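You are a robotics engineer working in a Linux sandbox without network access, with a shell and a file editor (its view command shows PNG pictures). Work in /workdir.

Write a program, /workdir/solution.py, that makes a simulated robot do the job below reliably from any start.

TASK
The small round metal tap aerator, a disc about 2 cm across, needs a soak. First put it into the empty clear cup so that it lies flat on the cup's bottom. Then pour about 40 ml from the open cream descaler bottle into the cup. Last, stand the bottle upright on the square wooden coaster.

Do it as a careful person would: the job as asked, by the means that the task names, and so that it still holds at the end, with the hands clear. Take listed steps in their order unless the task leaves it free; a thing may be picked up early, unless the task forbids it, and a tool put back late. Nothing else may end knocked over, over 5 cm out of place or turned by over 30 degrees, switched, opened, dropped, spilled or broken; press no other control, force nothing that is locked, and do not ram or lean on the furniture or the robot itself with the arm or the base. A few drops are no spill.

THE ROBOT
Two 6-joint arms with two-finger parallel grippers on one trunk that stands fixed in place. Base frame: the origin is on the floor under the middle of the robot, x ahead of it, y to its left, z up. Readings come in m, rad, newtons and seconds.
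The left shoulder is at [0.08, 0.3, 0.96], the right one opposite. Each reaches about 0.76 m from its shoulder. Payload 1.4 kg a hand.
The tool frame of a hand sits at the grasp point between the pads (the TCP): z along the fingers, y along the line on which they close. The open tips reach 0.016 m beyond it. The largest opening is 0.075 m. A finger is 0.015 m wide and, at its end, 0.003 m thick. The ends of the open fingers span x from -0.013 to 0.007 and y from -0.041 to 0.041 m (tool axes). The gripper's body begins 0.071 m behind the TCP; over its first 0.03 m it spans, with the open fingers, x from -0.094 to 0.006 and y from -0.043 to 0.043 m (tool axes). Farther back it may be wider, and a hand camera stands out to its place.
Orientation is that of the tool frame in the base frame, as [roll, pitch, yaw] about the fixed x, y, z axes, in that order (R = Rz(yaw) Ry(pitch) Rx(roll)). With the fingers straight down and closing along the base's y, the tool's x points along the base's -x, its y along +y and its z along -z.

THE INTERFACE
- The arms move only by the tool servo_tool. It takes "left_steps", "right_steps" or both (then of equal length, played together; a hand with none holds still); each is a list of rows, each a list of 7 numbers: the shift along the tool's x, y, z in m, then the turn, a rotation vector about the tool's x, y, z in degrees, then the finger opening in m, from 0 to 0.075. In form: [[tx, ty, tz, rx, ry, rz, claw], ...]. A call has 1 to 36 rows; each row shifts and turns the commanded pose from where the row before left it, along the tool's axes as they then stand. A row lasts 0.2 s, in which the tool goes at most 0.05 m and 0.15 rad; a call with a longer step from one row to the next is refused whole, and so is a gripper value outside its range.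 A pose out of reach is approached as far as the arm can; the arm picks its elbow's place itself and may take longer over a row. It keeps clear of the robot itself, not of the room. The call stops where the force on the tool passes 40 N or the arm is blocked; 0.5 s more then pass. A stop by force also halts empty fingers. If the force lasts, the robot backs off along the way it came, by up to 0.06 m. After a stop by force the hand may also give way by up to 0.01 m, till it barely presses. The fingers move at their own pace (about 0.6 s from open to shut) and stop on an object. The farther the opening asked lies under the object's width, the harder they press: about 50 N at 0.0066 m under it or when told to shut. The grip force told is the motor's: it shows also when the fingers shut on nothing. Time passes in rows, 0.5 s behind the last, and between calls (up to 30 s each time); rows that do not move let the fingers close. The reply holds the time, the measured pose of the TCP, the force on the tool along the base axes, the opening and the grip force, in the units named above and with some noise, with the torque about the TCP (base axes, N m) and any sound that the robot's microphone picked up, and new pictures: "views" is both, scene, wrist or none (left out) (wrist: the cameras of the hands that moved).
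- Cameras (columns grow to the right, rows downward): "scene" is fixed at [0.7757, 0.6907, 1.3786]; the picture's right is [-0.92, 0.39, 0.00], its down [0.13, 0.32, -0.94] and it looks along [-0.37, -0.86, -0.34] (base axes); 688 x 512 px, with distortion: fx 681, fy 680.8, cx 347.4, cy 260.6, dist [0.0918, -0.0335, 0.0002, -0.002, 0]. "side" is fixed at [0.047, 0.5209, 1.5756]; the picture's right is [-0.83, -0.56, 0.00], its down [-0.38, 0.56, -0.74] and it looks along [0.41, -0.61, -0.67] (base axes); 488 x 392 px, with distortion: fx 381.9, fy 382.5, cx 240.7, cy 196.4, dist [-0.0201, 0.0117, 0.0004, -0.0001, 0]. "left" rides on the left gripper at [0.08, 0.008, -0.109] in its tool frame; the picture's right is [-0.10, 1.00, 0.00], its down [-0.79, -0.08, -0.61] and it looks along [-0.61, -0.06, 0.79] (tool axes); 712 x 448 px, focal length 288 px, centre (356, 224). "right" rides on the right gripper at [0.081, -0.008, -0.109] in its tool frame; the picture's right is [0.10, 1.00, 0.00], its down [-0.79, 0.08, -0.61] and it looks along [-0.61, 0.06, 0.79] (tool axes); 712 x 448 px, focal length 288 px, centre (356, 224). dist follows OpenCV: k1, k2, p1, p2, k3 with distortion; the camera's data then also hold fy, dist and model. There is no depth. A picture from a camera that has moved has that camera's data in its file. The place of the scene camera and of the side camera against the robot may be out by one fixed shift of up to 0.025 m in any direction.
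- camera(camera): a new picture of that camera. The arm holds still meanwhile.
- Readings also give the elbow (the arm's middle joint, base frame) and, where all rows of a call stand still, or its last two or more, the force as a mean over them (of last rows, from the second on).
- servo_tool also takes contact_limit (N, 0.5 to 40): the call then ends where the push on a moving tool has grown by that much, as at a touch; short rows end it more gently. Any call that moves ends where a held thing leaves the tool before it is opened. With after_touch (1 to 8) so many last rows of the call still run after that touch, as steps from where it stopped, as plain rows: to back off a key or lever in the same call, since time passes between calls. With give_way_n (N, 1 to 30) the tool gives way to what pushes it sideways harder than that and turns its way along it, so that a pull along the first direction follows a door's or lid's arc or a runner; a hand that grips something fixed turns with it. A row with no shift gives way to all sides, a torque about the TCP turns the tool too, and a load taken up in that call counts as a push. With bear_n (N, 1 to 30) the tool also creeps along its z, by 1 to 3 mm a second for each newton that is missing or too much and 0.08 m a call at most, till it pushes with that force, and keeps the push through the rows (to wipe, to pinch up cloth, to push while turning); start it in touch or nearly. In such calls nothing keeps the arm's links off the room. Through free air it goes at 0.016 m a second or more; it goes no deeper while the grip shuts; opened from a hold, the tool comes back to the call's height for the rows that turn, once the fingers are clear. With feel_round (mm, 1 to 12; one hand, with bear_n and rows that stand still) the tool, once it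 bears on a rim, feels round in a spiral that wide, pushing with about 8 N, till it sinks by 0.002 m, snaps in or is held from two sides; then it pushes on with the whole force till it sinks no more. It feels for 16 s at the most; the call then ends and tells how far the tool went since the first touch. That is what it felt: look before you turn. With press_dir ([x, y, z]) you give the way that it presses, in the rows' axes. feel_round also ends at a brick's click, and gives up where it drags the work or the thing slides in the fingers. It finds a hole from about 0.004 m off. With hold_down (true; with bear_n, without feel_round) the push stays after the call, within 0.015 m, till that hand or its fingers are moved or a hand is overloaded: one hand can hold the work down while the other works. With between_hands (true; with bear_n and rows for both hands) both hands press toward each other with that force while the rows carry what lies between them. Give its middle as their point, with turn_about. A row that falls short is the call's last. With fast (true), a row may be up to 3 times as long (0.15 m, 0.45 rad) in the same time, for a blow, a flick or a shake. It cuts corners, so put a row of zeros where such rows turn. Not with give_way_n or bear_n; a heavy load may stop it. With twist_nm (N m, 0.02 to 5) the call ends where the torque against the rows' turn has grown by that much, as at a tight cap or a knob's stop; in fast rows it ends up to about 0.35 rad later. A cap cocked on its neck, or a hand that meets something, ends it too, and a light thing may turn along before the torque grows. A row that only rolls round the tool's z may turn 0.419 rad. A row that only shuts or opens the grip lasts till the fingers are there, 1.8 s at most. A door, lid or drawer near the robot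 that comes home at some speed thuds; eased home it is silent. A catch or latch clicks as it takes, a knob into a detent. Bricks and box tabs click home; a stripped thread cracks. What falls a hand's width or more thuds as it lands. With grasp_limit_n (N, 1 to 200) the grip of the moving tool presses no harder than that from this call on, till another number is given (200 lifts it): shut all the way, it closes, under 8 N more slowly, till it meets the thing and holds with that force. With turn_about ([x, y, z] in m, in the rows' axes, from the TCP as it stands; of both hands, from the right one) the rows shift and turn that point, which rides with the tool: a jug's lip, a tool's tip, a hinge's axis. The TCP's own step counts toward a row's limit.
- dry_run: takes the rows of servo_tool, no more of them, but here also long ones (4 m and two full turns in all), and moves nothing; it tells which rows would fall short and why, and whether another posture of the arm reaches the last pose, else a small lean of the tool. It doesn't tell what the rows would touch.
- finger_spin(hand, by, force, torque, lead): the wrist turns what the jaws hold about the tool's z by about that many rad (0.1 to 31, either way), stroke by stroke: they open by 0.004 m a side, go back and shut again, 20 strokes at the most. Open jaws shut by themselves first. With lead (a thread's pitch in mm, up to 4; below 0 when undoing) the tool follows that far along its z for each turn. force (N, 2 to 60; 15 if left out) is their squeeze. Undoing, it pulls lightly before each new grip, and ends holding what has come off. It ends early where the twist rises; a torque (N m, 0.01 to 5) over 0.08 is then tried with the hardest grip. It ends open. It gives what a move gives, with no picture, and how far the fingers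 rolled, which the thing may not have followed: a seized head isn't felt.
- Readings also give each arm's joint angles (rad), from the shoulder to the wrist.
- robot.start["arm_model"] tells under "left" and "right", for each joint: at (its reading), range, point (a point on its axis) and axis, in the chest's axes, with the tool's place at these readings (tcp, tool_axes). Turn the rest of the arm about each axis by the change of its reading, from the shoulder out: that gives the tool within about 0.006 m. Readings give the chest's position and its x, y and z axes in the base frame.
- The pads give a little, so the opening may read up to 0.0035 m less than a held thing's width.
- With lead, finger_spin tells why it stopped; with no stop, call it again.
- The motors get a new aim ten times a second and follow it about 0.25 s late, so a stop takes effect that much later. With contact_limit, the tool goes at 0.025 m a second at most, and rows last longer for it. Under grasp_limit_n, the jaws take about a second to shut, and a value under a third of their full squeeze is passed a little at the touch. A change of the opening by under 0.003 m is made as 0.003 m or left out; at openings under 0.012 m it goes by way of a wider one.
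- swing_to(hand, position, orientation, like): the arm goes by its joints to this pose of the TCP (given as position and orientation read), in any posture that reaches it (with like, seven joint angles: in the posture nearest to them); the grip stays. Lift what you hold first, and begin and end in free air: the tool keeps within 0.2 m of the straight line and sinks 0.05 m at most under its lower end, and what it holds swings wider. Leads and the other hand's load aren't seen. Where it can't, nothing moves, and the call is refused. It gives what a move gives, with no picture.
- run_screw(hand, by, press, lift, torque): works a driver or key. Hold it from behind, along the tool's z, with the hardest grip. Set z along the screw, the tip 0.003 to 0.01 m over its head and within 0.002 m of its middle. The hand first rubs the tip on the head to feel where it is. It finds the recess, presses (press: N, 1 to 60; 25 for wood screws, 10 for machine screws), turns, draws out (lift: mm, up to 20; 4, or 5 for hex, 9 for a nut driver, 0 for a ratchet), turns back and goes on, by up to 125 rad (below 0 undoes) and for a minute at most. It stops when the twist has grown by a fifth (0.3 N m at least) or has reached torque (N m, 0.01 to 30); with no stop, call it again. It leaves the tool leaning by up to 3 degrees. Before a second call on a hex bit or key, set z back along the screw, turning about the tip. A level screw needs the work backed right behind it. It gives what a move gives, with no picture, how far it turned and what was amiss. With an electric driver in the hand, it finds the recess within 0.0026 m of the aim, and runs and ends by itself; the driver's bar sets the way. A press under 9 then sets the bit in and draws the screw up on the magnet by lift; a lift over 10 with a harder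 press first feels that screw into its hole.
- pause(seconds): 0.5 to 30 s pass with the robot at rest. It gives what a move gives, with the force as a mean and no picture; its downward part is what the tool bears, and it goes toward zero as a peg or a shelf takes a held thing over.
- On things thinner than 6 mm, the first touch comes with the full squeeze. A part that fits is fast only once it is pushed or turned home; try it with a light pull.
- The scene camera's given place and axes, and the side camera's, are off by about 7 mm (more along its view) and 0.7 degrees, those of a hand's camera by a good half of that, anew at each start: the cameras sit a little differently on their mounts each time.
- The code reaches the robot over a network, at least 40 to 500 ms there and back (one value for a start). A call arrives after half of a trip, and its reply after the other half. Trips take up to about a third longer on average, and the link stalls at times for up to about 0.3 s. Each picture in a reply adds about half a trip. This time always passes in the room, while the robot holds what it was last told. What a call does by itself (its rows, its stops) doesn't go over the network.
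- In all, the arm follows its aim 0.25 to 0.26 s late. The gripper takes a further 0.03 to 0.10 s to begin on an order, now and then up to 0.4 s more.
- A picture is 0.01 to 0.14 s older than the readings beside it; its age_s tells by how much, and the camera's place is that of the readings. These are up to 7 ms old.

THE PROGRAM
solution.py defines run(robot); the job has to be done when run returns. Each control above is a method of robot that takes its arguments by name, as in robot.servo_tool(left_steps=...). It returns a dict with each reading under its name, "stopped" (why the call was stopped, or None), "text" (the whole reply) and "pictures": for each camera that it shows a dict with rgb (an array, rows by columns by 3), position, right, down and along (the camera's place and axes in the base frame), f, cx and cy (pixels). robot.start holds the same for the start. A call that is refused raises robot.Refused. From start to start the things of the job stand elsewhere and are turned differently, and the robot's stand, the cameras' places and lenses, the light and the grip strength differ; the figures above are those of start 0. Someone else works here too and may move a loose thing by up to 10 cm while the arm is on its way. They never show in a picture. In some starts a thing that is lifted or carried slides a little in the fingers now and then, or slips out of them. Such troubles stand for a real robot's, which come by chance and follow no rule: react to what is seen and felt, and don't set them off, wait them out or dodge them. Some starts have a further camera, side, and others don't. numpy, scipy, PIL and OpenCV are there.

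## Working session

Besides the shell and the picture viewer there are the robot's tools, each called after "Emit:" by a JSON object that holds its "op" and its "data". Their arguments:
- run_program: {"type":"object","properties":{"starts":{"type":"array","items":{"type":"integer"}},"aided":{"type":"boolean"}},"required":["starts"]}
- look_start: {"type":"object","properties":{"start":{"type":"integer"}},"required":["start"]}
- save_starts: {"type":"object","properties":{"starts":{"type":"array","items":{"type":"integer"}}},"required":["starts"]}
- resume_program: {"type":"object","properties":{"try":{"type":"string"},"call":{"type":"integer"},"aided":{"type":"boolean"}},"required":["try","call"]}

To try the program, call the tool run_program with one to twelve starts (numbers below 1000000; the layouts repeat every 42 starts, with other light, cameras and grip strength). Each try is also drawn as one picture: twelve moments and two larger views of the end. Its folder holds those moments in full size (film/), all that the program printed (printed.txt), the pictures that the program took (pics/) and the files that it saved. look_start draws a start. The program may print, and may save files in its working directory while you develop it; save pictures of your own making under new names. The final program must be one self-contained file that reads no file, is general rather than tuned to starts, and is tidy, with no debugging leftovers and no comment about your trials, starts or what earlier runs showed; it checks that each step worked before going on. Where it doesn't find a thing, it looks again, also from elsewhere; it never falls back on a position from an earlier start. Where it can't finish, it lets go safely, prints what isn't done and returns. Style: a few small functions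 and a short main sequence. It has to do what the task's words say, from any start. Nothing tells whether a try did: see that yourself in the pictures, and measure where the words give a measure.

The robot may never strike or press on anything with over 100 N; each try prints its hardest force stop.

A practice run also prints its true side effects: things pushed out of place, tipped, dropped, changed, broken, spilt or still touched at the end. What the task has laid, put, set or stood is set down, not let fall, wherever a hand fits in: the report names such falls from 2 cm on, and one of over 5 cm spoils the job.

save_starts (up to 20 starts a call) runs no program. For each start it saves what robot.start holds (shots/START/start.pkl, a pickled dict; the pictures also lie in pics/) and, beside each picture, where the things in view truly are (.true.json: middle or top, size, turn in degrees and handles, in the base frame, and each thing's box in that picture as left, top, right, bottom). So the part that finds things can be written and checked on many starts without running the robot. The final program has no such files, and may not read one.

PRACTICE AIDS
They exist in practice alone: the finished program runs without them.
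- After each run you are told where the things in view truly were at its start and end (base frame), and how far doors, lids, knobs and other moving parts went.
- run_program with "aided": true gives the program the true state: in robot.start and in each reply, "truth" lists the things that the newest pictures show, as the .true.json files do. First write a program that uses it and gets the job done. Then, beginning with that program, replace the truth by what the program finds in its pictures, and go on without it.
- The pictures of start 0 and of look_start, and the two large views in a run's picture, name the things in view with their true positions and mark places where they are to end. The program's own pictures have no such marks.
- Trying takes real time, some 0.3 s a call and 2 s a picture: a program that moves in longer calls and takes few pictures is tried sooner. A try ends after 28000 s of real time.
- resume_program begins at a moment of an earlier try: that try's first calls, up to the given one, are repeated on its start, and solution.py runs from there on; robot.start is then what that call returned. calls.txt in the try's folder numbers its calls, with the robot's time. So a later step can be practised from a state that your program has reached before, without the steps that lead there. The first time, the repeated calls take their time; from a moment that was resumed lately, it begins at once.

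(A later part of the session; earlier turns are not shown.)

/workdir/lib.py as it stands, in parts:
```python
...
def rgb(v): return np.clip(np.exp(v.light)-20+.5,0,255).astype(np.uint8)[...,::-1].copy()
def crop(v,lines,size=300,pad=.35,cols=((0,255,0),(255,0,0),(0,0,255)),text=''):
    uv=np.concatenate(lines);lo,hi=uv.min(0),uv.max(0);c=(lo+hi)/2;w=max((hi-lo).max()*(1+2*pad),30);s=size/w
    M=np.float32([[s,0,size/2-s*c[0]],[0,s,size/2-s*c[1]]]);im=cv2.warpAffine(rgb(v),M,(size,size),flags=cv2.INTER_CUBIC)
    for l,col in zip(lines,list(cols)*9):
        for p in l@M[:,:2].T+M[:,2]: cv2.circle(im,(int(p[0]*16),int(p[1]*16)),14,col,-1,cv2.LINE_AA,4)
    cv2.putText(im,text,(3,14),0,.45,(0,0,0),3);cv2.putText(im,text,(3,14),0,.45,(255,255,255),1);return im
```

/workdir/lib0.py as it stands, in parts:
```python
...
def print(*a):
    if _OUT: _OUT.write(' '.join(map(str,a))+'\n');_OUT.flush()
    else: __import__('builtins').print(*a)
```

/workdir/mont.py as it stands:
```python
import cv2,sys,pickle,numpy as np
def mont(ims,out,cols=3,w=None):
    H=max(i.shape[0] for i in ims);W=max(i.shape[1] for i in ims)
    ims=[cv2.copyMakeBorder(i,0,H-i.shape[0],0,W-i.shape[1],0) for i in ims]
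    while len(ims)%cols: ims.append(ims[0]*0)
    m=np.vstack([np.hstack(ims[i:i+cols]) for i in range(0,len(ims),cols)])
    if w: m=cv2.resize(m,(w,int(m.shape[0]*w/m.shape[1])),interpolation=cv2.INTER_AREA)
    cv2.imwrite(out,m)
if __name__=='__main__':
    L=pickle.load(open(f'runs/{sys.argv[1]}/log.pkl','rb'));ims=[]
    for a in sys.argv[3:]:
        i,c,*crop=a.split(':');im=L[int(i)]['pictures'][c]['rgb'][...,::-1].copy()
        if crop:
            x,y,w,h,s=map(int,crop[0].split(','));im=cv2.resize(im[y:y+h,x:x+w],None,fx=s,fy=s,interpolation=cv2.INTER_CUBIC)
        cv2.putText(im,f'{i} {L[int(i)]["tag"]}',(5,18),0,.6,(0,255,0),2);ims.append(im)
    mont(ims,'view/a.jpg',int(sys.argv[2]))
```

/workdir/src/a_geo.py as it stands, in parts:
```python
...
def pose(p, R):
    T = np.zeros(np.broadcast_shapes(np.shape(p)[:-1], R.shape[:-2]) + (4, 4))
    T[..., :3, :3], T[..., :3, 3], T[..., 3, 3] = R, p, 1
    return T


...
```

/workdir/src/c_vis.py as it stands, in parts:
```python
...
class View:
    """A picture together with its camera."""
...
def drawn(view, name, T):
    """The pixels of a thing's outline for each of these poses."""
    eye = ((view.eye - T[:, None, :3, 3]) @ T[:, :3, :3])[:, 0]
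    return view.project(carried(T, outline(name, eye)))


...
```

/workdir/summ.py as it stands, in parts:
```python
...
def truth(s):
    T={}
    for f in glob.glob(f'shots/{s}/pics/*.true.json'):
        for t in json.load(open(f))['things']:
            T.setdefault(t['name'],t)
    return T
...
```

```bash
cd /workdir/src && cat f_job.py y_aid.py z_dbg.py; cat ../lib.py ../build.sh
```

```text
# ---------------------------------------------------------------- the job

def lookout(side, steep=False):
    """A pose high over the bench's edge from which the hand's camera sees the bench, aslant or from above."""
    x, y, z, yaw, tilt, roll = (0.406, 0.103, 1.232, 10.4, 49.7, 161) if steep else (0.331, 0.244, 1.158, -23.7, 33.5, -15)
    return pose([x, y * side, z], aim(rad(yaw * side), rad(tilt)) @ about(UP, rad(roll * side)))


class Job:
    """What is known of the bench, and how far the work has come."""

    def __init__(self, robot):
        self.robot = robot
        self.arms = {side: Arm(robot, side) for side in (1, -1)}
        self.places = {}
        self.soaking = False
        self.level = 0

    def posts(self, arm, *without):
        other = self.arms[-arm.side]
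        return np.vstack([obstacles(self.places, arm.holding, *without), as_posts(*bulk(other.pose, other.side, OPEN))])


def get_ready(job):
    """Raise the hands from in front of the bench, and find where their cameras sit."""
    for arm in job.arms.values():
        raised = pose([0.25, arm.pose[1, 3], max(arm.pose[2, 3], 1.0)], arm.pose[:3, :3])
        arm.follow([moved(raised, (arm.pose - raised)[2, 3] * UP), raised, lookout(arm.side)])


def survey(job):
    """Look over the bench with every camera and place the things on it."""
    views = []
    for arm in job.arms.values():
        arm.swing_to(lookout(arm.side, steep=True))
        shots = [(arm.look(), arm.pose)]
        arm.swing_to(lookout(arm.side))
        shots.append((arm.look(), arm.pose))
        arm.camera_offset = arm.camera_offset + camera_offset(shots)[0]
        views += [view for view, _ in shots]
    views += [View(job.robot.camera(camera=name)['pictures'][name]) for name in ('scene', 'side')
              if name in job.robot.start['pictures']]
    job.places = find_things(views, job)


def sight(job, arm, name, foot, reach=0.035):
    """The pose of a thing near foot as this hand's camera shows it; raises Setback if it isn't there."""
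    seen, clearness = fit(arm.look(past_load=True), name, pose(foot, np.eye(3)), reach)
    if clearness < CLEAR[name]:
        raise Setback(f'the {name} is not where it was')
    job.places[name] = np.r_[seen[:2, 3], job.places[name][2]]
    return seen


def go_home(job, arm):
    arm.travel(lookout(arm.side), job.posts(arm))
    arm.set_fingers(OPEN)


def take(job, name, hold, plan):
    """Home in on a thing with the hand's camera, grip it and lift it."""
    arm, foot = job.arms[plan.side], job.places[name]
    T = moved(plan.take, -foot)
    arm.set_fingers(hold.opening)
    arm.travel(backed_off(moved(T, foot)), job.posts(arm))
    foot = sight(job, arm, name, foot + DROOP * UP)[:3, 3]
    arm.settle(backed_off(moved(T, foot), 0.03))
    seen = sight(job, arm, name, foot, 0.012)
    if name == 'aerator':
        arm.touch_down(moved(T, seen[:3, 3]))
        seen = sight(job, arm, name, seen[:3, 3], 0.008)
    else:
        arm.settle(moved(T, seen[:3, 3]), 0.004, 0.01)
    arm.set_fingers(0, grasp_limit_n=hold.squeeze)
    if abs(arm.width - hold.width) > 0.005:
        raise Setback(f'the fingers missed the {name}')
    arm.holding, arm.grip = name, grip_on(seen, arm.pose)
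    arm.grip[1, 3] = 0
    arm.settle(moved(arm.pose, 0.03 * UP - 0.015 * heading(bearing(arm.side, foot))), 0.008, 0.008)


def check_grip(arm):
    """See how the bottle now sits in the fingers."""
    seen, clearness = fit(arm.look(), 'bottle', arm.pose @ arm.grip, 0.02)
    if clearness < CLEAR['bottle']:
        raise Setback('the bottle has shifted in the fingers')
    arm.grip = grip_on(seen, arm.pose)


def let_go(arm, opening):
    arm.holding = None
    arm.set_fingers(opening)


def set_down(job, arm, goal, on_coaster=False):
    """Carry the held thing to goal, lower it until it stands, let go and back off."""
    name, without = arm.holding, ['coaster'] * on_coaster
    T = plan_setting(job.places, arm.side, name, arm.grip, goal, *without).put
    arm.travel(moved(T, 0.04 * UP), job.posts(arm, *without))
    if name == 'bottle':
        check_grip(arm)
    foot = goal + DROOP * UP
    if on_coaster:
        foot = sight(job, arm, 'coaster', foot - 0.012 * UP)[:3, 3] + 0.012 * UP
    arm.touch_down(plan_setting(job.places, arm.side, name, arm.grip, foot, *without).put)
    job.places[name] = np.r_[(arm.pose @ arm.grip)[:2, 3], goal[2]]
    let_go(arm, min(arm.width + 0.025, OPEN))
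    arm.bias = DROOP * UP + (arm.bias * [1, 1, 0])
    arm.follow([backed_off(arm.pose)], 0.015)
    sight(job, arm, name, job.places[name] + DROOP * UP)


def prepare(job, *stages):
    """The plan for the first of these stages, after moving aside or nearer what makes it hard."""
    for _ in range(3):
        plan = stages[0](job.places)
        relay = plan_relay(job.places, stages) if plan.risk > 0.85 else None
        if relay is None:
            break
        name, spot, carry = relay
        take(job, name, RELAY[name], carry)
        set_down(job, job.arms[carry.side], spot)
        go_home(job, job.arms[carry.side])
    plan = stages[0](job.places)
    if plan.risk > 1.25:
        raise Setback('there is no clear way to do it')
    return plan


def put_aerator_in_cup(job):
    plan = prepare(job, plan_insertion, plan_pouring)
    arm, R = job.arms[plan.side], plan.put[:3, :3]
    take(job, 'aerator', PINCH, plan)
    height = np.interp(-R[2, 2], [0.35, 0.7], [0.062, 0.056])
    T = pose(height * UP - R @ (arm.grip @ [0, 0, 0.006, 1])[:3], R)
    near = 0.025 * UP - 0.03 * heading(bearing(arm.side, job.places['cup']))
    arm.travel(moved(T, job.places['cup'] + near + 0.01 * UP), job.posts(arm))
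    cup = sight(job, arm, 'cup', job.places['cup'] + DROOP * UP)
    arm.settle(moved(T, target_in(cup[:3, 3], arm.side) + near * [0.3, 0.3, 0.7]))
    cup = sight(job, arm, 'cup', cup[:3, 3], 0.012)
    arm.settle(moved(T, target_in(cup[:3, 3] + 0.06 * (cup[:3, 2] - UP), arm.side)), 0.003, 0.006)
    let_go(arm, arm.width + 0.008)
    arm.follow([moved(arm.pose, near * [0.3, 0.3, 1]), moved(arm.pose, near * [2, 2, 1.2])], 0.01)
    job.places['aerator'] = job.places['cup'] + CUP_FLOOR * UP
    sight(job, arm, 'aerator', cup[:3, 3] + CUP_FLOOR * UP, 0.018)
    del job.places['aerator']
    job.soaking = True
    go_home(job, arm)


def dose(job, arm, watcher, tipped):
    """Tip the bottle bit by bit while the other hand's camera reads the level in the cup."""
    view = watcher.look()
    cup, clearness = fit(view, 'cup', pose(job.places['cup'] + DROOP * UP, np.eye(3)))
    if clearness < CLEAR['cup']:
        raise Setback('the cup cannot be seen well')
    gauge, tip, rise, start = Gauge(view, cup), 55, 0, millilitres(job.level)
    while millilitres(job.level) + rise < DOSE - 0.5:
        before = millilitres(job.level)
        tip += 2 if tip < 65 else 1 if before < start + 2 else np.clip(1 - rise / 5, 0, 0.8)
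        if tip > 100:
            raise Setback('the bottle is empty')
        arm.follow([tipped(tip)], swing=0.02)
        arm.bias += 0.3 * (tipped(tip) - arm.pose)[:3, 3]
        job.level = gauge.level(watcher.look())
        rise = max(millilitres(job.level) - before, 0)
    arm.follow([tipped(tip - 10), tipped(55)], swing=0.09, still=5)
    job.level = gauge.level(watcher.look())


def pour_descaler(job):
    plan = prepare(job, plan_pouring)
    arm, watcher = job.arms[plan.side], job.arms[-plan.side]
    take(job, 'bottle', BODY, plan)
    check_grip(arm)
    pour, watch = plan_watched_pour(job.places, arm.side, arm.grip)
    cup = job.places['cup'] + DROOP * UP

    def tipped(tip):
        return pour_poses(target_in(cup, arm.side), arm.grip, pour.yaw, pour.swing, np.array(tip))

    arm.travel(tipped(0), job.posts(arm))
    arm.follow([tipped(15)], 0.01, 0.06)
    arm.settle(tipped(30), 0.006, 0.01)
    check_grip(arm)
    seen = sight(job, arm, 'cup', cup)
    cup = seen[:3, 3] + 0.06 * (seen[:3, 2] - UP)
    arm.follow([tipped(42)], 0.01, 0.06)
    arm.settle(tipped(55), 0.004, 0.01)
    watcher.set_fingers(0)
    watcher.travel(watch.put, job.posts(watcher))
    job.robot.pause(seconds=2)
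    dose(job, arm, watcher, tipped)
    go_home(job, watcher)
    arm.follow([tipped(tip) for tip in (42, 30, 15, 0)], 0.01, 0.06)


def stand_bottle_on_coaster(job):
    top = job.places['coaster'] + 0.012 * UP
    arm = next((arm for arm in job.arms.values() if arm.holding), None)
    if arm and plan_setting(job.places, arm.side, 'bottle', arm.grip, top, 'coaster').risk > 0.85:
        set_down(job, arm, min(free_spots(job.places, 'bottle'), key=lambda spot: (
            plan_setting(job.places, arm.side, 'bottle', arm.grip, spot).risk
            + plan_standing({**job.places, 'bottle': spot}).risk)))
        go_home(job, arm)
    if not (arm and arm.holding):
        plan = prepare(job, plan_standing)
        arm = job.arms[plan.side]
        take(job, 'bottle', NECK, plan)
    set_down(job, arm, top, on_coaster=True)
    go_home(job, arm)


def run(robot):
    job = Job(robot)
    get_ready(job)
    survey(job)
    put_aerator_in_cup(job)
    pour_descaler(job)
    stand_bottle_on_coaster(job)


_sight=sight
def sight(job,arm,name,foot,reach=.035):
    if name!='coaster': return _sight(job,arm,name,foot,reach)
    v=arm.look(past_load=True);LOG.append(dict(kind='coaster',view=pack(v),guess=foot));return pose(tfoot(name)+DROOP*UP,np.eye(3))


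# ================= development only: logging =================
import pickle, traceback
np.set_printoptions(suppress=True, precision=4, linewidth=200)
KEY={'aerator':'tap aerator','cup':'dosing cup','bottle':'descaler bottle','coaster':'split wooden coaster','pad':'paint pad','sprayer':'pressure sprayer','cap':'descaler cap'}
LOG=[];TRUTH={};STATE={'n':0,'t':0};_OUT=open('out.txt','w')
def say(*a): _OUT.write('%3d %5.1f '%(STATE['n'],STATE['t'])+' '.join(map(str,a))+'\n');_OUT.flush()
def mm(v): return (np.asarray(v)*1e3).round(1)
class Spy:
    def __init__(s,r): s.r=r;s.start=r.start;s.Refused=r.Refused;s.note(r.start)
    def note(s,r):
        STATE['t']=r.get('t',STATE['t'])
        for t in r.get('truth',[]):
            for k,n in KEY.items():
                if t['name']==n: TRUTH[k]=t
        for l in r.get('text','').split('\n'):
            if any(w in l for w in('sound','reach','stopped','heard')): say('TEXT',l[:200])
    def __getattr__(s,name):
        def call(**k):
            STATE['n']+=1;r=getattr(s.r,name)(**k);s.note(r);return r
        return call
def tfoot(k):
    t=TRUTH.get(k);return None if t is None else np.r_[t['centre'][:2],t['foot_top_z'][0]]
_vi=View.__init__
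def vi(s,p):
    _vi(s,p);s.pic=p;s.truth=dict(TRUTH);s.n=STATE['n']
View.__init__=vi
def pack(v): return dict(pic=v.pic,eye=v.eye,free=cv2.imencode('.png',(v.free*255).astype(np.uint8))[1],truth=v.truth,n=v.n)
_fit=fit
def fit(view,name,guess,reach=.035):
    T,c=_fit(view,name,guess,reach);LOG.append(dict(kind='fit',view=pack(view),name=name,guess=guess,reach=reach,T=T,c=c,arms={s:a.pose for s,a in JOB.arms.items()}))
    f=tfoot(name);say('fit#%d'%(len(LOG)-1),name,'%.2f'%c,'moved',mm((T-guess)[:3,3]),'lean',np.degrees(T[:2,2]).round(1),'' if f is None else 'vs truth %s tilt %s'%(mm(T[:3,3]-f),TRUTH[name]['tilt']))
    return T,c
_level=Gauge.level
def level(s,view):
    l=_level(s,view);LOG.append(dict(kind='level',view=pack(view),level=l));b=TRUTH.get('bottle',{})
    say('level#%d %.1f mm %.1f ml'%(len(LOG)-1,l*1e3,millilitres(l)),b.get('tilt'),b.get('centre'));return l
Gauge.level=level
def wrap(obj,name,fmt):
    f=getattr(obj,name) if obj else globals()[name]
    def g(*a,**k):
        n=STATE['n'];r=f(*a,**k);say(name,'(%d calls)'%(STATE['n']-n),fmt(r,*a,**k));return r
    setattr(obj,name,g) if obj else globals().__setitem__(name,g)
def yt(T): return None if T is None else '%s %d/%d'%(T[:3,3].round(3),np.degrees(np.arctan2(T[1,2],T[0,2])),np.degrees(np.arccos(-T[2,2])))
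wrap(Arm,'settle',lambda r,s,T,*a:'%s err %s bias %s'%(s.name,mm((s.pose-T)[:3,3]),mm(s.bias)))
wrap(Arm,'touch_down',lambda r,s,T:'%s err %s bias %s'%(s.name,mm((s.pose-T)[:3,3]),mm(s.bias)))
wrap(Arm,'travel',lambda r,s,T,p:'%s to %s err %s'%(s.name,yt(T),mm((s.pose-T)[:3,3])))
wrap(Arm,'set_fingers',lambda r,s,o,**k:'%s %.3f -> %.4f'%(s.name,o,s.width))
wrap(None,'prepare',lambda p,*a:'risk %.2f side %d take %s put %s'%(p.risk,p.side,yt(p.take),yt(p.put)))
wrap(None,'plan_relay',lambda r,*a:r and (r[0],r[1],r[2].risk,r[2].side))
wrap(None,'plan_watched_pour',lambda r,*a:'%.2f yaw %d swing %d watch %.2f %s'%(r[0].risk,np.degrees(r[0].yaw),np.degrees(r[0].swing),r[1].risk,yt(r[1].put)))
wrap(None,'take',lambda r,j,n,h,p:'%s grip %s'%(n,mm(j.arms[p.side].grip[:3,3])))
wrap(None,'check_grip',lambda r,a:'grip %s %s'%(mm(a.grip[:3,3]),np.degrees(np.arctan2(a.grip[1:3,2],-a.grip[0,2])).round(1)))
wrap(None,'camera_offset',lambda r,*a:(mm(r[0]),round(r[1],2)))
_find=globals().get('find_things')
def find_things(views,*a):
    LOG.append(dict(kind='survey',views=[pack(v) for v in views],truth=dict(TRUTH)))
    if _find is None: return {k:np.r_[t['centre'][:2],BENCH] for k,t in TRUTH.items() if not(k=='aerator' and JOB.soaking)}
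    P=_find(views,*a);LOG[-1]['places']=dict(P);say('survey#%d'%(len(LOG)-1),{k:tuple(map(float,(p[:2].round(3) if k not in TRUTH else mm((p-tfoot(k))[:2])))) for k,p in P.items()});return P
_ji=Job.__init__
def ji(s,r):
    global JOB;_ji(s,r);JOB=s
Job.__init__=ji
_run=run
def run(robot):
    try: _run(Spy(robot))
    except Exception: say(traceback.format_exc());print(traceback.format_exc().split('\n')[-2])
    finally: pickle.dump(LOG,open('log.pkl','wb'))
exec(''.join(open(f'/workdir/src/{n}.py').read() for n in('a_geo','b_plan','c_vis')))
import pickle,sys,time,glob,os
from mont import mont
np.set_printoptions(suppress=True,precision=4,linewidth=200)
KEY={'aerator':'tap aerator','cup':'dosing cup','bottle':'descaler bottle','coaster':'split wooden coaster','pad':'paint pad','sprayer':'pressure sprayer','cap':'descaler cap'}
def TT(r,h): return pose(np.array(r[h+'_position']),Rotation.from_euler('xyz',r[h+'_orientation']).as_matrix())
def rgb(v): return np.clip(np.exp(v.light)-20+.5,0,255).astype(np.uint8)[...,::-1].copy()
def crop(v,lines,size=300,pad=.35,cols=((0,255,0),(255,0,0),(0,0,255)),text=''):
    uv=np.concatenate(lines);lo,hi=uv.min(0),uv.max(0);c=(lo+hi)/2;w=max((hi-lo).max()*(1+2*pad),30);s=size/w
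    M=np.float32([[s,0,size/2-s*c[0]],[0,s,size/2-s*c[1]]]);im=cv2.warpAffine(rgb(v),M,(size,size),flags=cv2.INTER_CUBIC)
    for l,col in zip(lines,list(cols)*9):
        for p in l@M[:,:2].T+M[:,2]: cv2.circle(im,(int(p[0]*16),int(p[1]*16)),14,col,-1,cv2.LINE_AA,4)
    cv2.putText(im,text,(3,14),0,.45,(0,0,0),3);cv2.putText(im,text,(3,14),0,.45,(255,255,255),1);return im
#!/bin/bash
cd /workdir; cat src/[a-f]_*.py > final.py
if [ "$1" = final ]; then cp final.py solution.py; else cat final.py $(ls src/y_aid.py 2>/dev/null) src/z_dbg.py > solution.py; fi
python3 -m py_compile solution.py && wc -l final.py
```

```bash
cd /workdir && cat >> lib.py <<'EOF'
def unpack(p):
    v=View(p['pic']);v.eye=p['eye'];v.free=(cv2.imdecode(p['free'],0)/255).astype(np.float32);v.truth=p['truth'];return v
def load(run): return pickle.load(open(glob.glob('/workdir/runs/%s*/log.pkl'%run)[0],'rb'))
EOF
cat > t12.py <<'EOF'
from lib import *
L=load('012')
T=L[12]['T']
ims=[]
for i in [12,30,36,38,39,40,41,42,43,44,45,46,47]:
    v=unpack(L[i]['view']);d=drawn(v,'cup',T[None])[0]
    ims.append(crop(v,[d] if i==12 else [np.array([d.min(0),d.max(0)])],size=330,pad=.5,text=str(i)))
ims.append(cv2.resize(rgb(unpack(L[44]['view']))[:,100:548],(330,330)))
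mont(ims,'view/a.jpg',5)
EOF
python3 t12.py; cat runs/012_start1/printed.txt
```

```text
<run_path>.Setback: the right hand stopped: stopped in row 2 (right hand): the arm was blocked; the commanded pose is now the measured one
```

View /workdir/view/a.jpg

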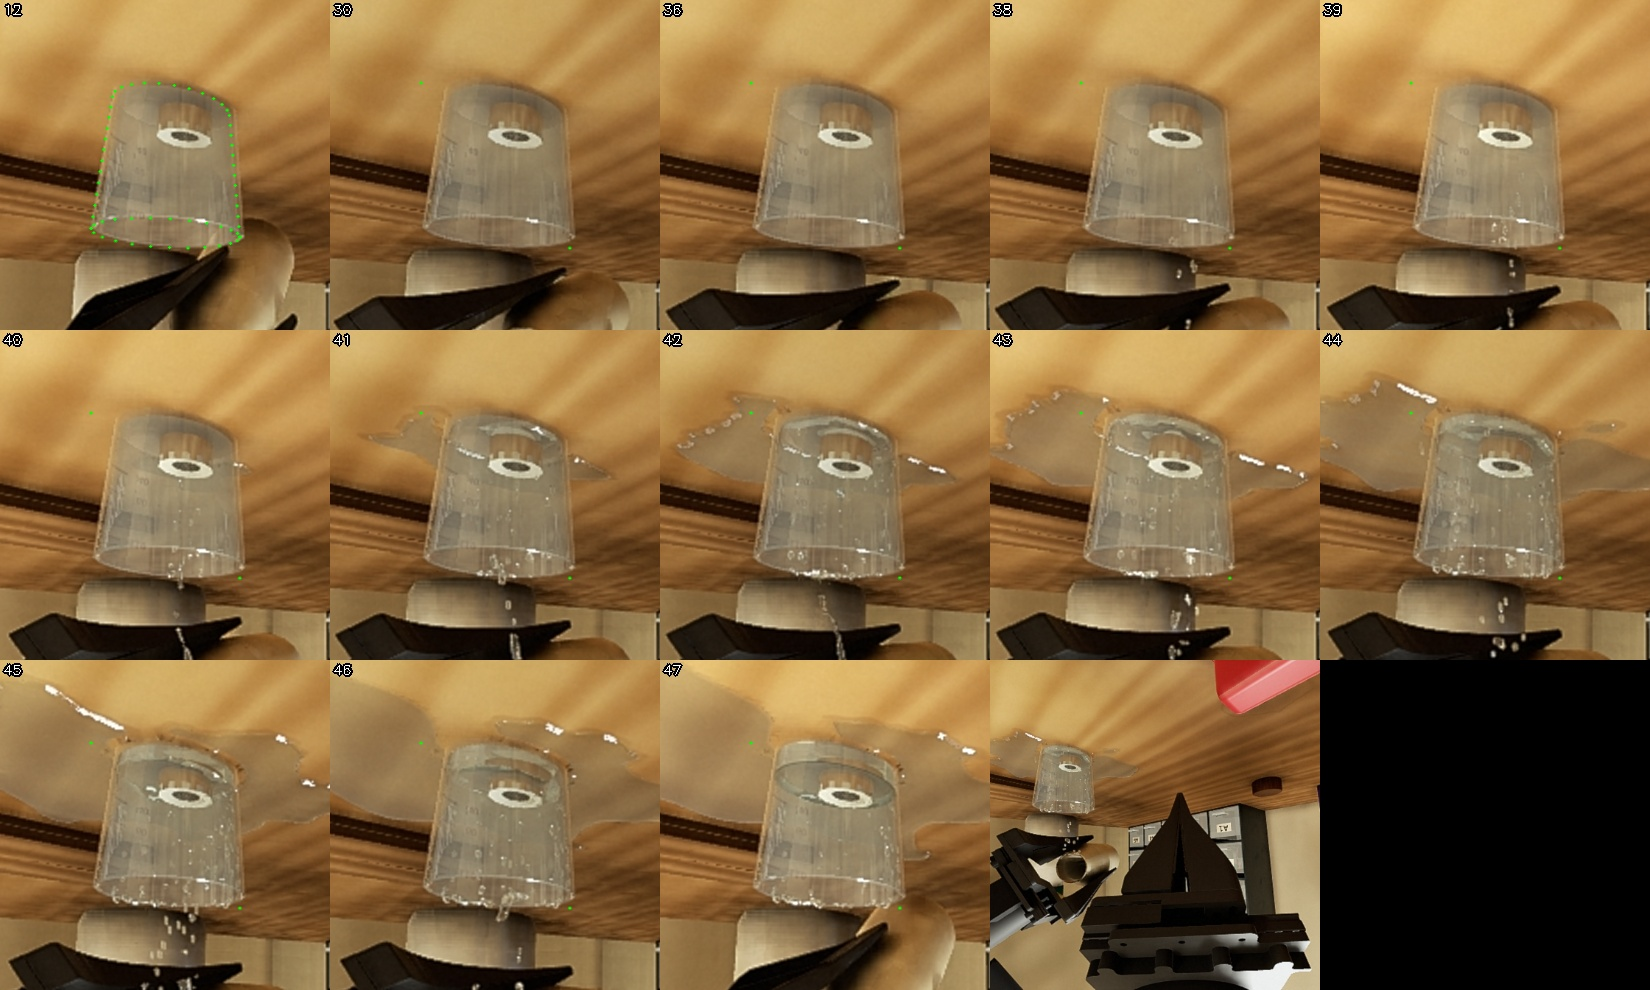

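```bash
cd /workdir && cat > t13.py <<'EOF'
from lib import *
L=load(sys.argv[1]);ims=[]
idx=[int(a) for a in sys.argv[2:]] or [i for i,e in enumerate(L) if e['kind']=='fit']
for i in idx:
    e=L[i];v=unpack(e['view']);im=rgb(v)
    im[v.free<.5]=im[v.free<.5]*.7+np.array([40,0,0])
    for T,c in((e['guess'],(255,80,0)),(e['T'],(0,255,0))):
        for p in drawn(v,e['name'],T[None])[0]: cv2.circle(im,(int(p[0]*16),int(p[1]*16)),20,c,-1,cv2.LINE_AA,4)
    cv2.putText(im,'%d %s %.2f'%(i,e['name'],e['c']),(3,14),0,.5,(255,255,255),1);ims.append(im)
mont(ims,'view/a.jpg',2 if len(ims)<7 else 3)
EOF
python3 t13.py 012 7 8 9 10 11 48; python3 - <<'EOF'
from lib import *
L=load('012')
for i in (7,9,10,13,41):
    print(i,L[i]['view']['truth']['bottle'])
print(L[41]['view']['truth']['cup'])
EOF
```

```text
7 {'name': 'descaler bottle', 'centre': [0.743, -0.171, 0.965], 'size': [0.06, 0.058, 0.13], 'yaw': -81.0, 'tilt': 0, 'foot_top_z': [0.9, 1.03]}
9 {'name': 'descaler bottle', 'centre': [0.727, -0.17, 0.988], 'size': [0.06, 0.058, 0.13], 'yaw': -82.0, 'tilt': 3, 'foot_top_z': [0.922, 1.055]}
10 {'name': 'descaler bottle', 'centre': [0.609, -0.219, 0.97], 'size': [0.06, 0.058, 0.13], 'yaw': -24.0, 'tilt': 27, 'foot_top_z': [0.895, 1.046]}
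13 {'name': 'descaler bottle', 'centre': [0.596, -0.228, 0.981], 'size': [0.06, 0.058, 0.13], 'yaw': -11.0, 'tilt': 52, 'foot_top_z': [0.91, 1.052]}
41 {'name': 'descaler bottle', 'centre': [0.597, -0.229, 1.016], 'size': [0.06, 0.058, 0.13], 'yaw': 30.0, 'tilt': 83, 'foot_top_z': [0.969, 1.063]}
{'name': 'dosing cup', 'centre': [0.531, -0.146, 0.93], 'size': [0.06, 0.057, 0.06], 'yaw': -26.0, 'tilt': 0, 'foot_top_z': [0.9, 0.96]}
```

View /workdir/view/a.jpg

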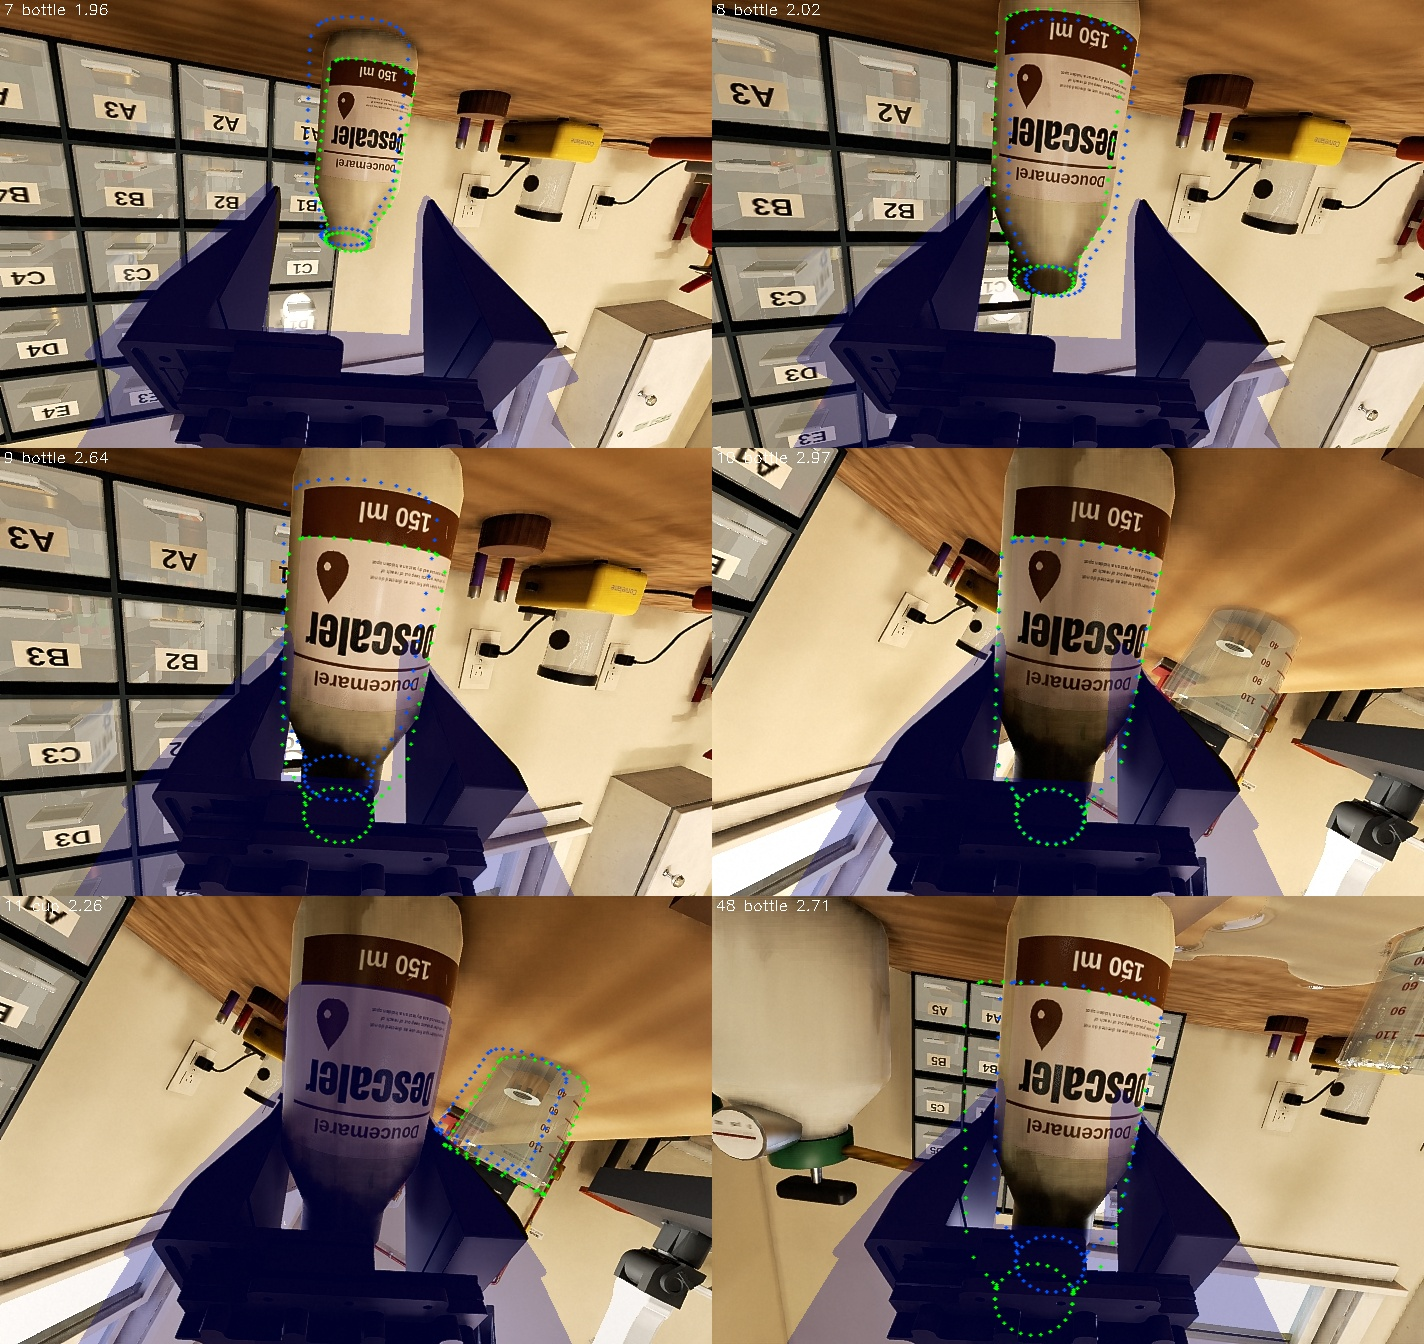

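```bash
cd /workdir && cat summ.py | head -20; cat > t14.py <<'EOF'
from lib import *
from summ import truth
ims=[]
for s in range(32):
    S=pickle.load(open(f'shots/{s}/start.pkl','rb'));t=truth(s);b=t['descaler bottle'] if 'descaler bottle' in t else t['bottle']
    f=np.r_[b['centre'][:2],.9]
    for c in ('side','scene'):
        if c in S['pictures']:
            v=View(S['pictures'][c]);d=drawn(v,'bottle',pose(f,np.eye(3))[None])[0]
            ims.append(crop(v,[np.array([d.min(0),d.max(0)])],size=150,pad=.15,text='%d %s %d'%(s,c,b['yaw'])))
mont(ims,'view/a.jpg',11)
EOF
python3 t14.py
```

```text
import pickle,json,glob,os,sys
import numpy as np
def truth(s):
    T={}
    for f in glob.glob(f'shots/{s}/pics/*.true.json'):
        for t in json.load(open(f))['things']:
            T.setdefault(t['name'],t)
    return T
if __name__=='__main__':
  for s in sorted(int(x) for x in os.listdir('shots')):
    d=pickle.load(open(f'shots/{s}/start.pkl','rb'))
    T=truth(s)
    print(s,list(d['pictures']),d['pictures']['scene']['position'],d['pictures']['scene']['rgb'].shape,d['pictures']['scene']['f'],d['left_position'],d['chest position'])
    for n,t in T.items():
        if any(k in n for k in('aerator','cup','descaler','coaster')):
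            print('    ',n,t['centre'],t.get('size'),t.get('yaw'),t.get('foot_top_z'))
    print('     other:',[(n,t['centre'][:2]) for n,t in T.items() if 'size' in t and not any(k in n for k in('aerator','cup','descaler','coaster'))])
```

View /workdir/view/a.jpg

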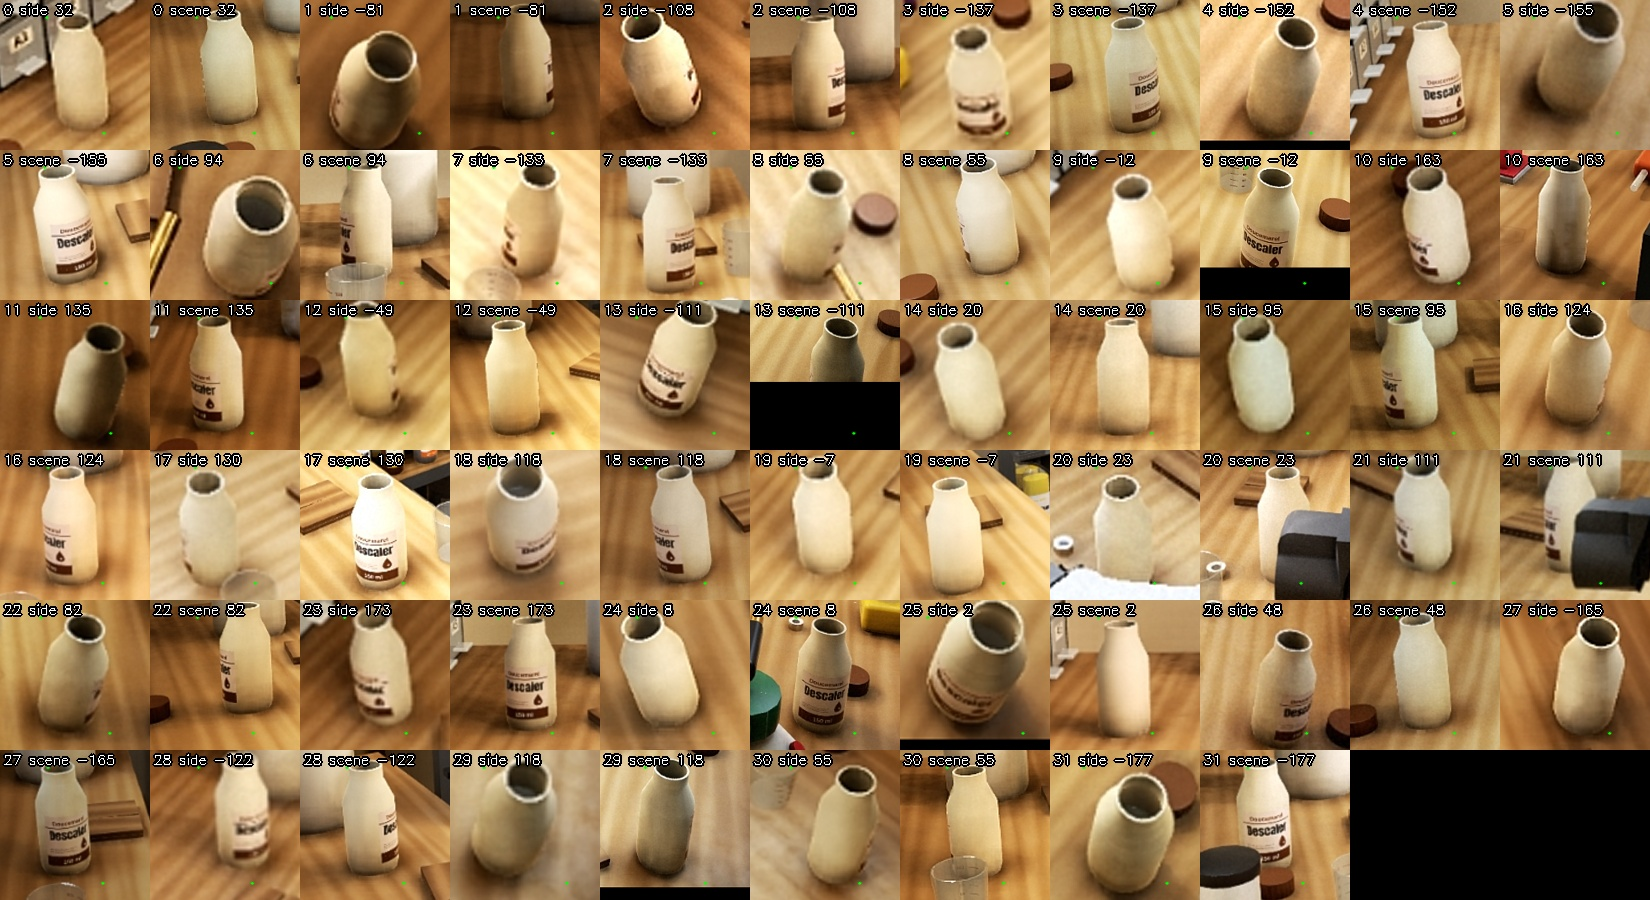

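```bash
cd /workdir && python3 - <<'EOF'
import pickle,glob
for r in ('008','009','010'):
    for f in glob.glob(f'runs/{r}*/log.pkl'):
        L=pickle.load(open(f,'rb'));print(f,len(L))
        for i,e in enumerate(L[:12]+L[-4:]):
            print('  ',i,type(e).__name__,(list(e)[:4],list(e.get('pictures',[]))) if isinstance(e,dict) else [x if isinstance(x,str) else type(x).__name__ for x in e])
EOF
cat t9.py | head -40
```

```text
runs/008_start0/log.pkl 9
   0 dict (['stopped', 'text', 't', 'left_position'], [])
   1 dict (['stopped', 'text', 't', 'left_position'], ['right'])
   2 dict (['stopped', 'text', 't', 'left_position'], [])
   3 dict (['stopped', 'text', 't', 'left_position'], ['scene', 'right'])
   4 dict (['stopped', 'text', 't', 'left_position'], [])
   5 dict (['stopped', 'text', 't', 'left_position'], ['scene', 'right'])
   6 dict (['stopped', 'text', 't', 'left_position'], ['scene', 'left'])
   7 dict (['stopped', 'text', 't', 'left_position'], ['right'])
   8 dict (['stopped', 'text', 't', 'left_position'], ['right'])
   9 dict (['stopped', 'text', 't', 'left_position'], ['scene', 'right'])
   10 dict (['stopped', 'text', 't', 'left_position'], ['scene', 'left'])
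   11 dict (['stopped', 'text', 't', 'left_position'], ['right'])
   12 dict (['stopped', 'text', 't', 'left_position'], ['right'])
runs/009_start0/log.pkl 44
   0 dict (['stopped', 'text', 't', 'left_position'], ['scene', 'right'])
   1 dict (['stopped', 'text', 't', 'left_position'], ['scene', 'left'])
   2 dict (['stopped', 'text', 't', 'left_position'], ['right'])
   3 dict (['stopped', 'text', 't', 'left_position'], ['right'])
   4 dict (['stopped', 'text', 't', 'left_position'], ['right'])
   5 dict (['stopped', 'text', 't', 'left_position'], ['right'])
   6 dict (['stopped', 'text', 't', 'left_position'], ['right'])
   7 dict (['stopped', 'text', 'taken', 'truth'], ['left'])
   8 dict (['stopped', 'text', 'taken', 'truth'], ['left'])
   9 dict (['stopped', 'text', 't', 'left_position'], ['right'])
   10 dict (['stopped', 'text', 'taken', 'truth'], ['left'])
   11 dict (['stopped', 'text', 'taken', 'truth'], ['left'])
   12 dict (['stopped', 'text', 't', 'left_position'], ['scene', 'right'])
   13 dict (['stopped', 'text', 't', 'left_position'], ['right'])
   14 dict (['stopped', 'text', 'taken', 'truth'], ['left'])
   15 dict (['stopped', 'text', 'taken', 'truth'], ['side'])
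runs/010_start16/log.pkl 43
   0 dict (['stopped', 'text', 't', 'left_position'], ['scene', 'right', 'left', 'side'])
   1 dict (['stopped', 'text', 't', 'left_position'], [])
   2 dict (['stopped', 'text', 't', 'left_position'], [])
   3 dict (['stopped', 'text', 't', 'left_position'], [])
   4 dict (['stopped', 'text', 't', 'left_position'], [])
   5 dict (['stopped', 'text', 't', 'left_position'], [])
   6 dict (['stopped', 'text', 't', 'left_position'], [])
   7 dict (['stopped', 'text', 't', 'left_position'], [])
   8 dict (['stopped', 'text', 't', 'left_position'], [])
   9 dict (['stopped', 'text', 't', 'left_position'], [])
   10 dict (['stopped', 'text', 't', 'left_position'], [])
   11 dict (['stopped', 'text', 't', 'left_position'], [])
   12 dict (['stopped', 'text', 't', 'left_position'], ['scene', 'left'])
   13 dict (['stopped', 'text', 't', 'left_position'], ['scene', 'left'])
   14 dict (['stopped', 'text', 't', 'left_position'], ['scene', 'left'])
   15 dict (['stopped', 'text', 't', 'left_position'], ['scene', 'left'])
import pickle,numpy as np
from core import *
L=pickle.load(open('runs/010_start16/log.pkl','rb'))
def TT(r,h): return pose(r[h+'_position'],Rotation.from_euler('xyz',r[h+'_orientation']).as_matrix())
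for r in L:
    if 'left' in r.get('pictures',{}) and 'left_position' in r:
        T=TT(r,'left');print(r['tag'],T[:3,:3].T@(r['pictures']['left']['position']-T[:3,3]),end=';')
r=L[24];pic=r['pictures']['left'];T=TT(r,'left');A=np.array([pic[k] for k in('right','down','along')])@T[:3,:3];e=T[:3,:3].T@(pic['position']-T[:3,3])
def back(u,v,ax,val):
    d=np.array([((u+.5)/3+150-356)/288.3,((v+.5)/3+160-224)/288.3,1])@A;return e+d*(val-e[ax])/d[ax]
print()
for dy in(.002,.0025):
  print('R in',[back(u,v,1,.0375+dy) for u,v in((853,68),(851,110),(905,490))]);print('L in',[back(u,v,1,-.0375+dy) for u,v in((402,107),(420,160),(416,620))])
print('R out',[back(u,v,0,.005) for u,v in((862,65),(872,70),(945,160),(1195,345),(1235,395),(1335,530))])
print('L out',[back(u,v,0,.005) for u,v in((395,103),(388,110),(322,205),(62,470),(17,528))])
```

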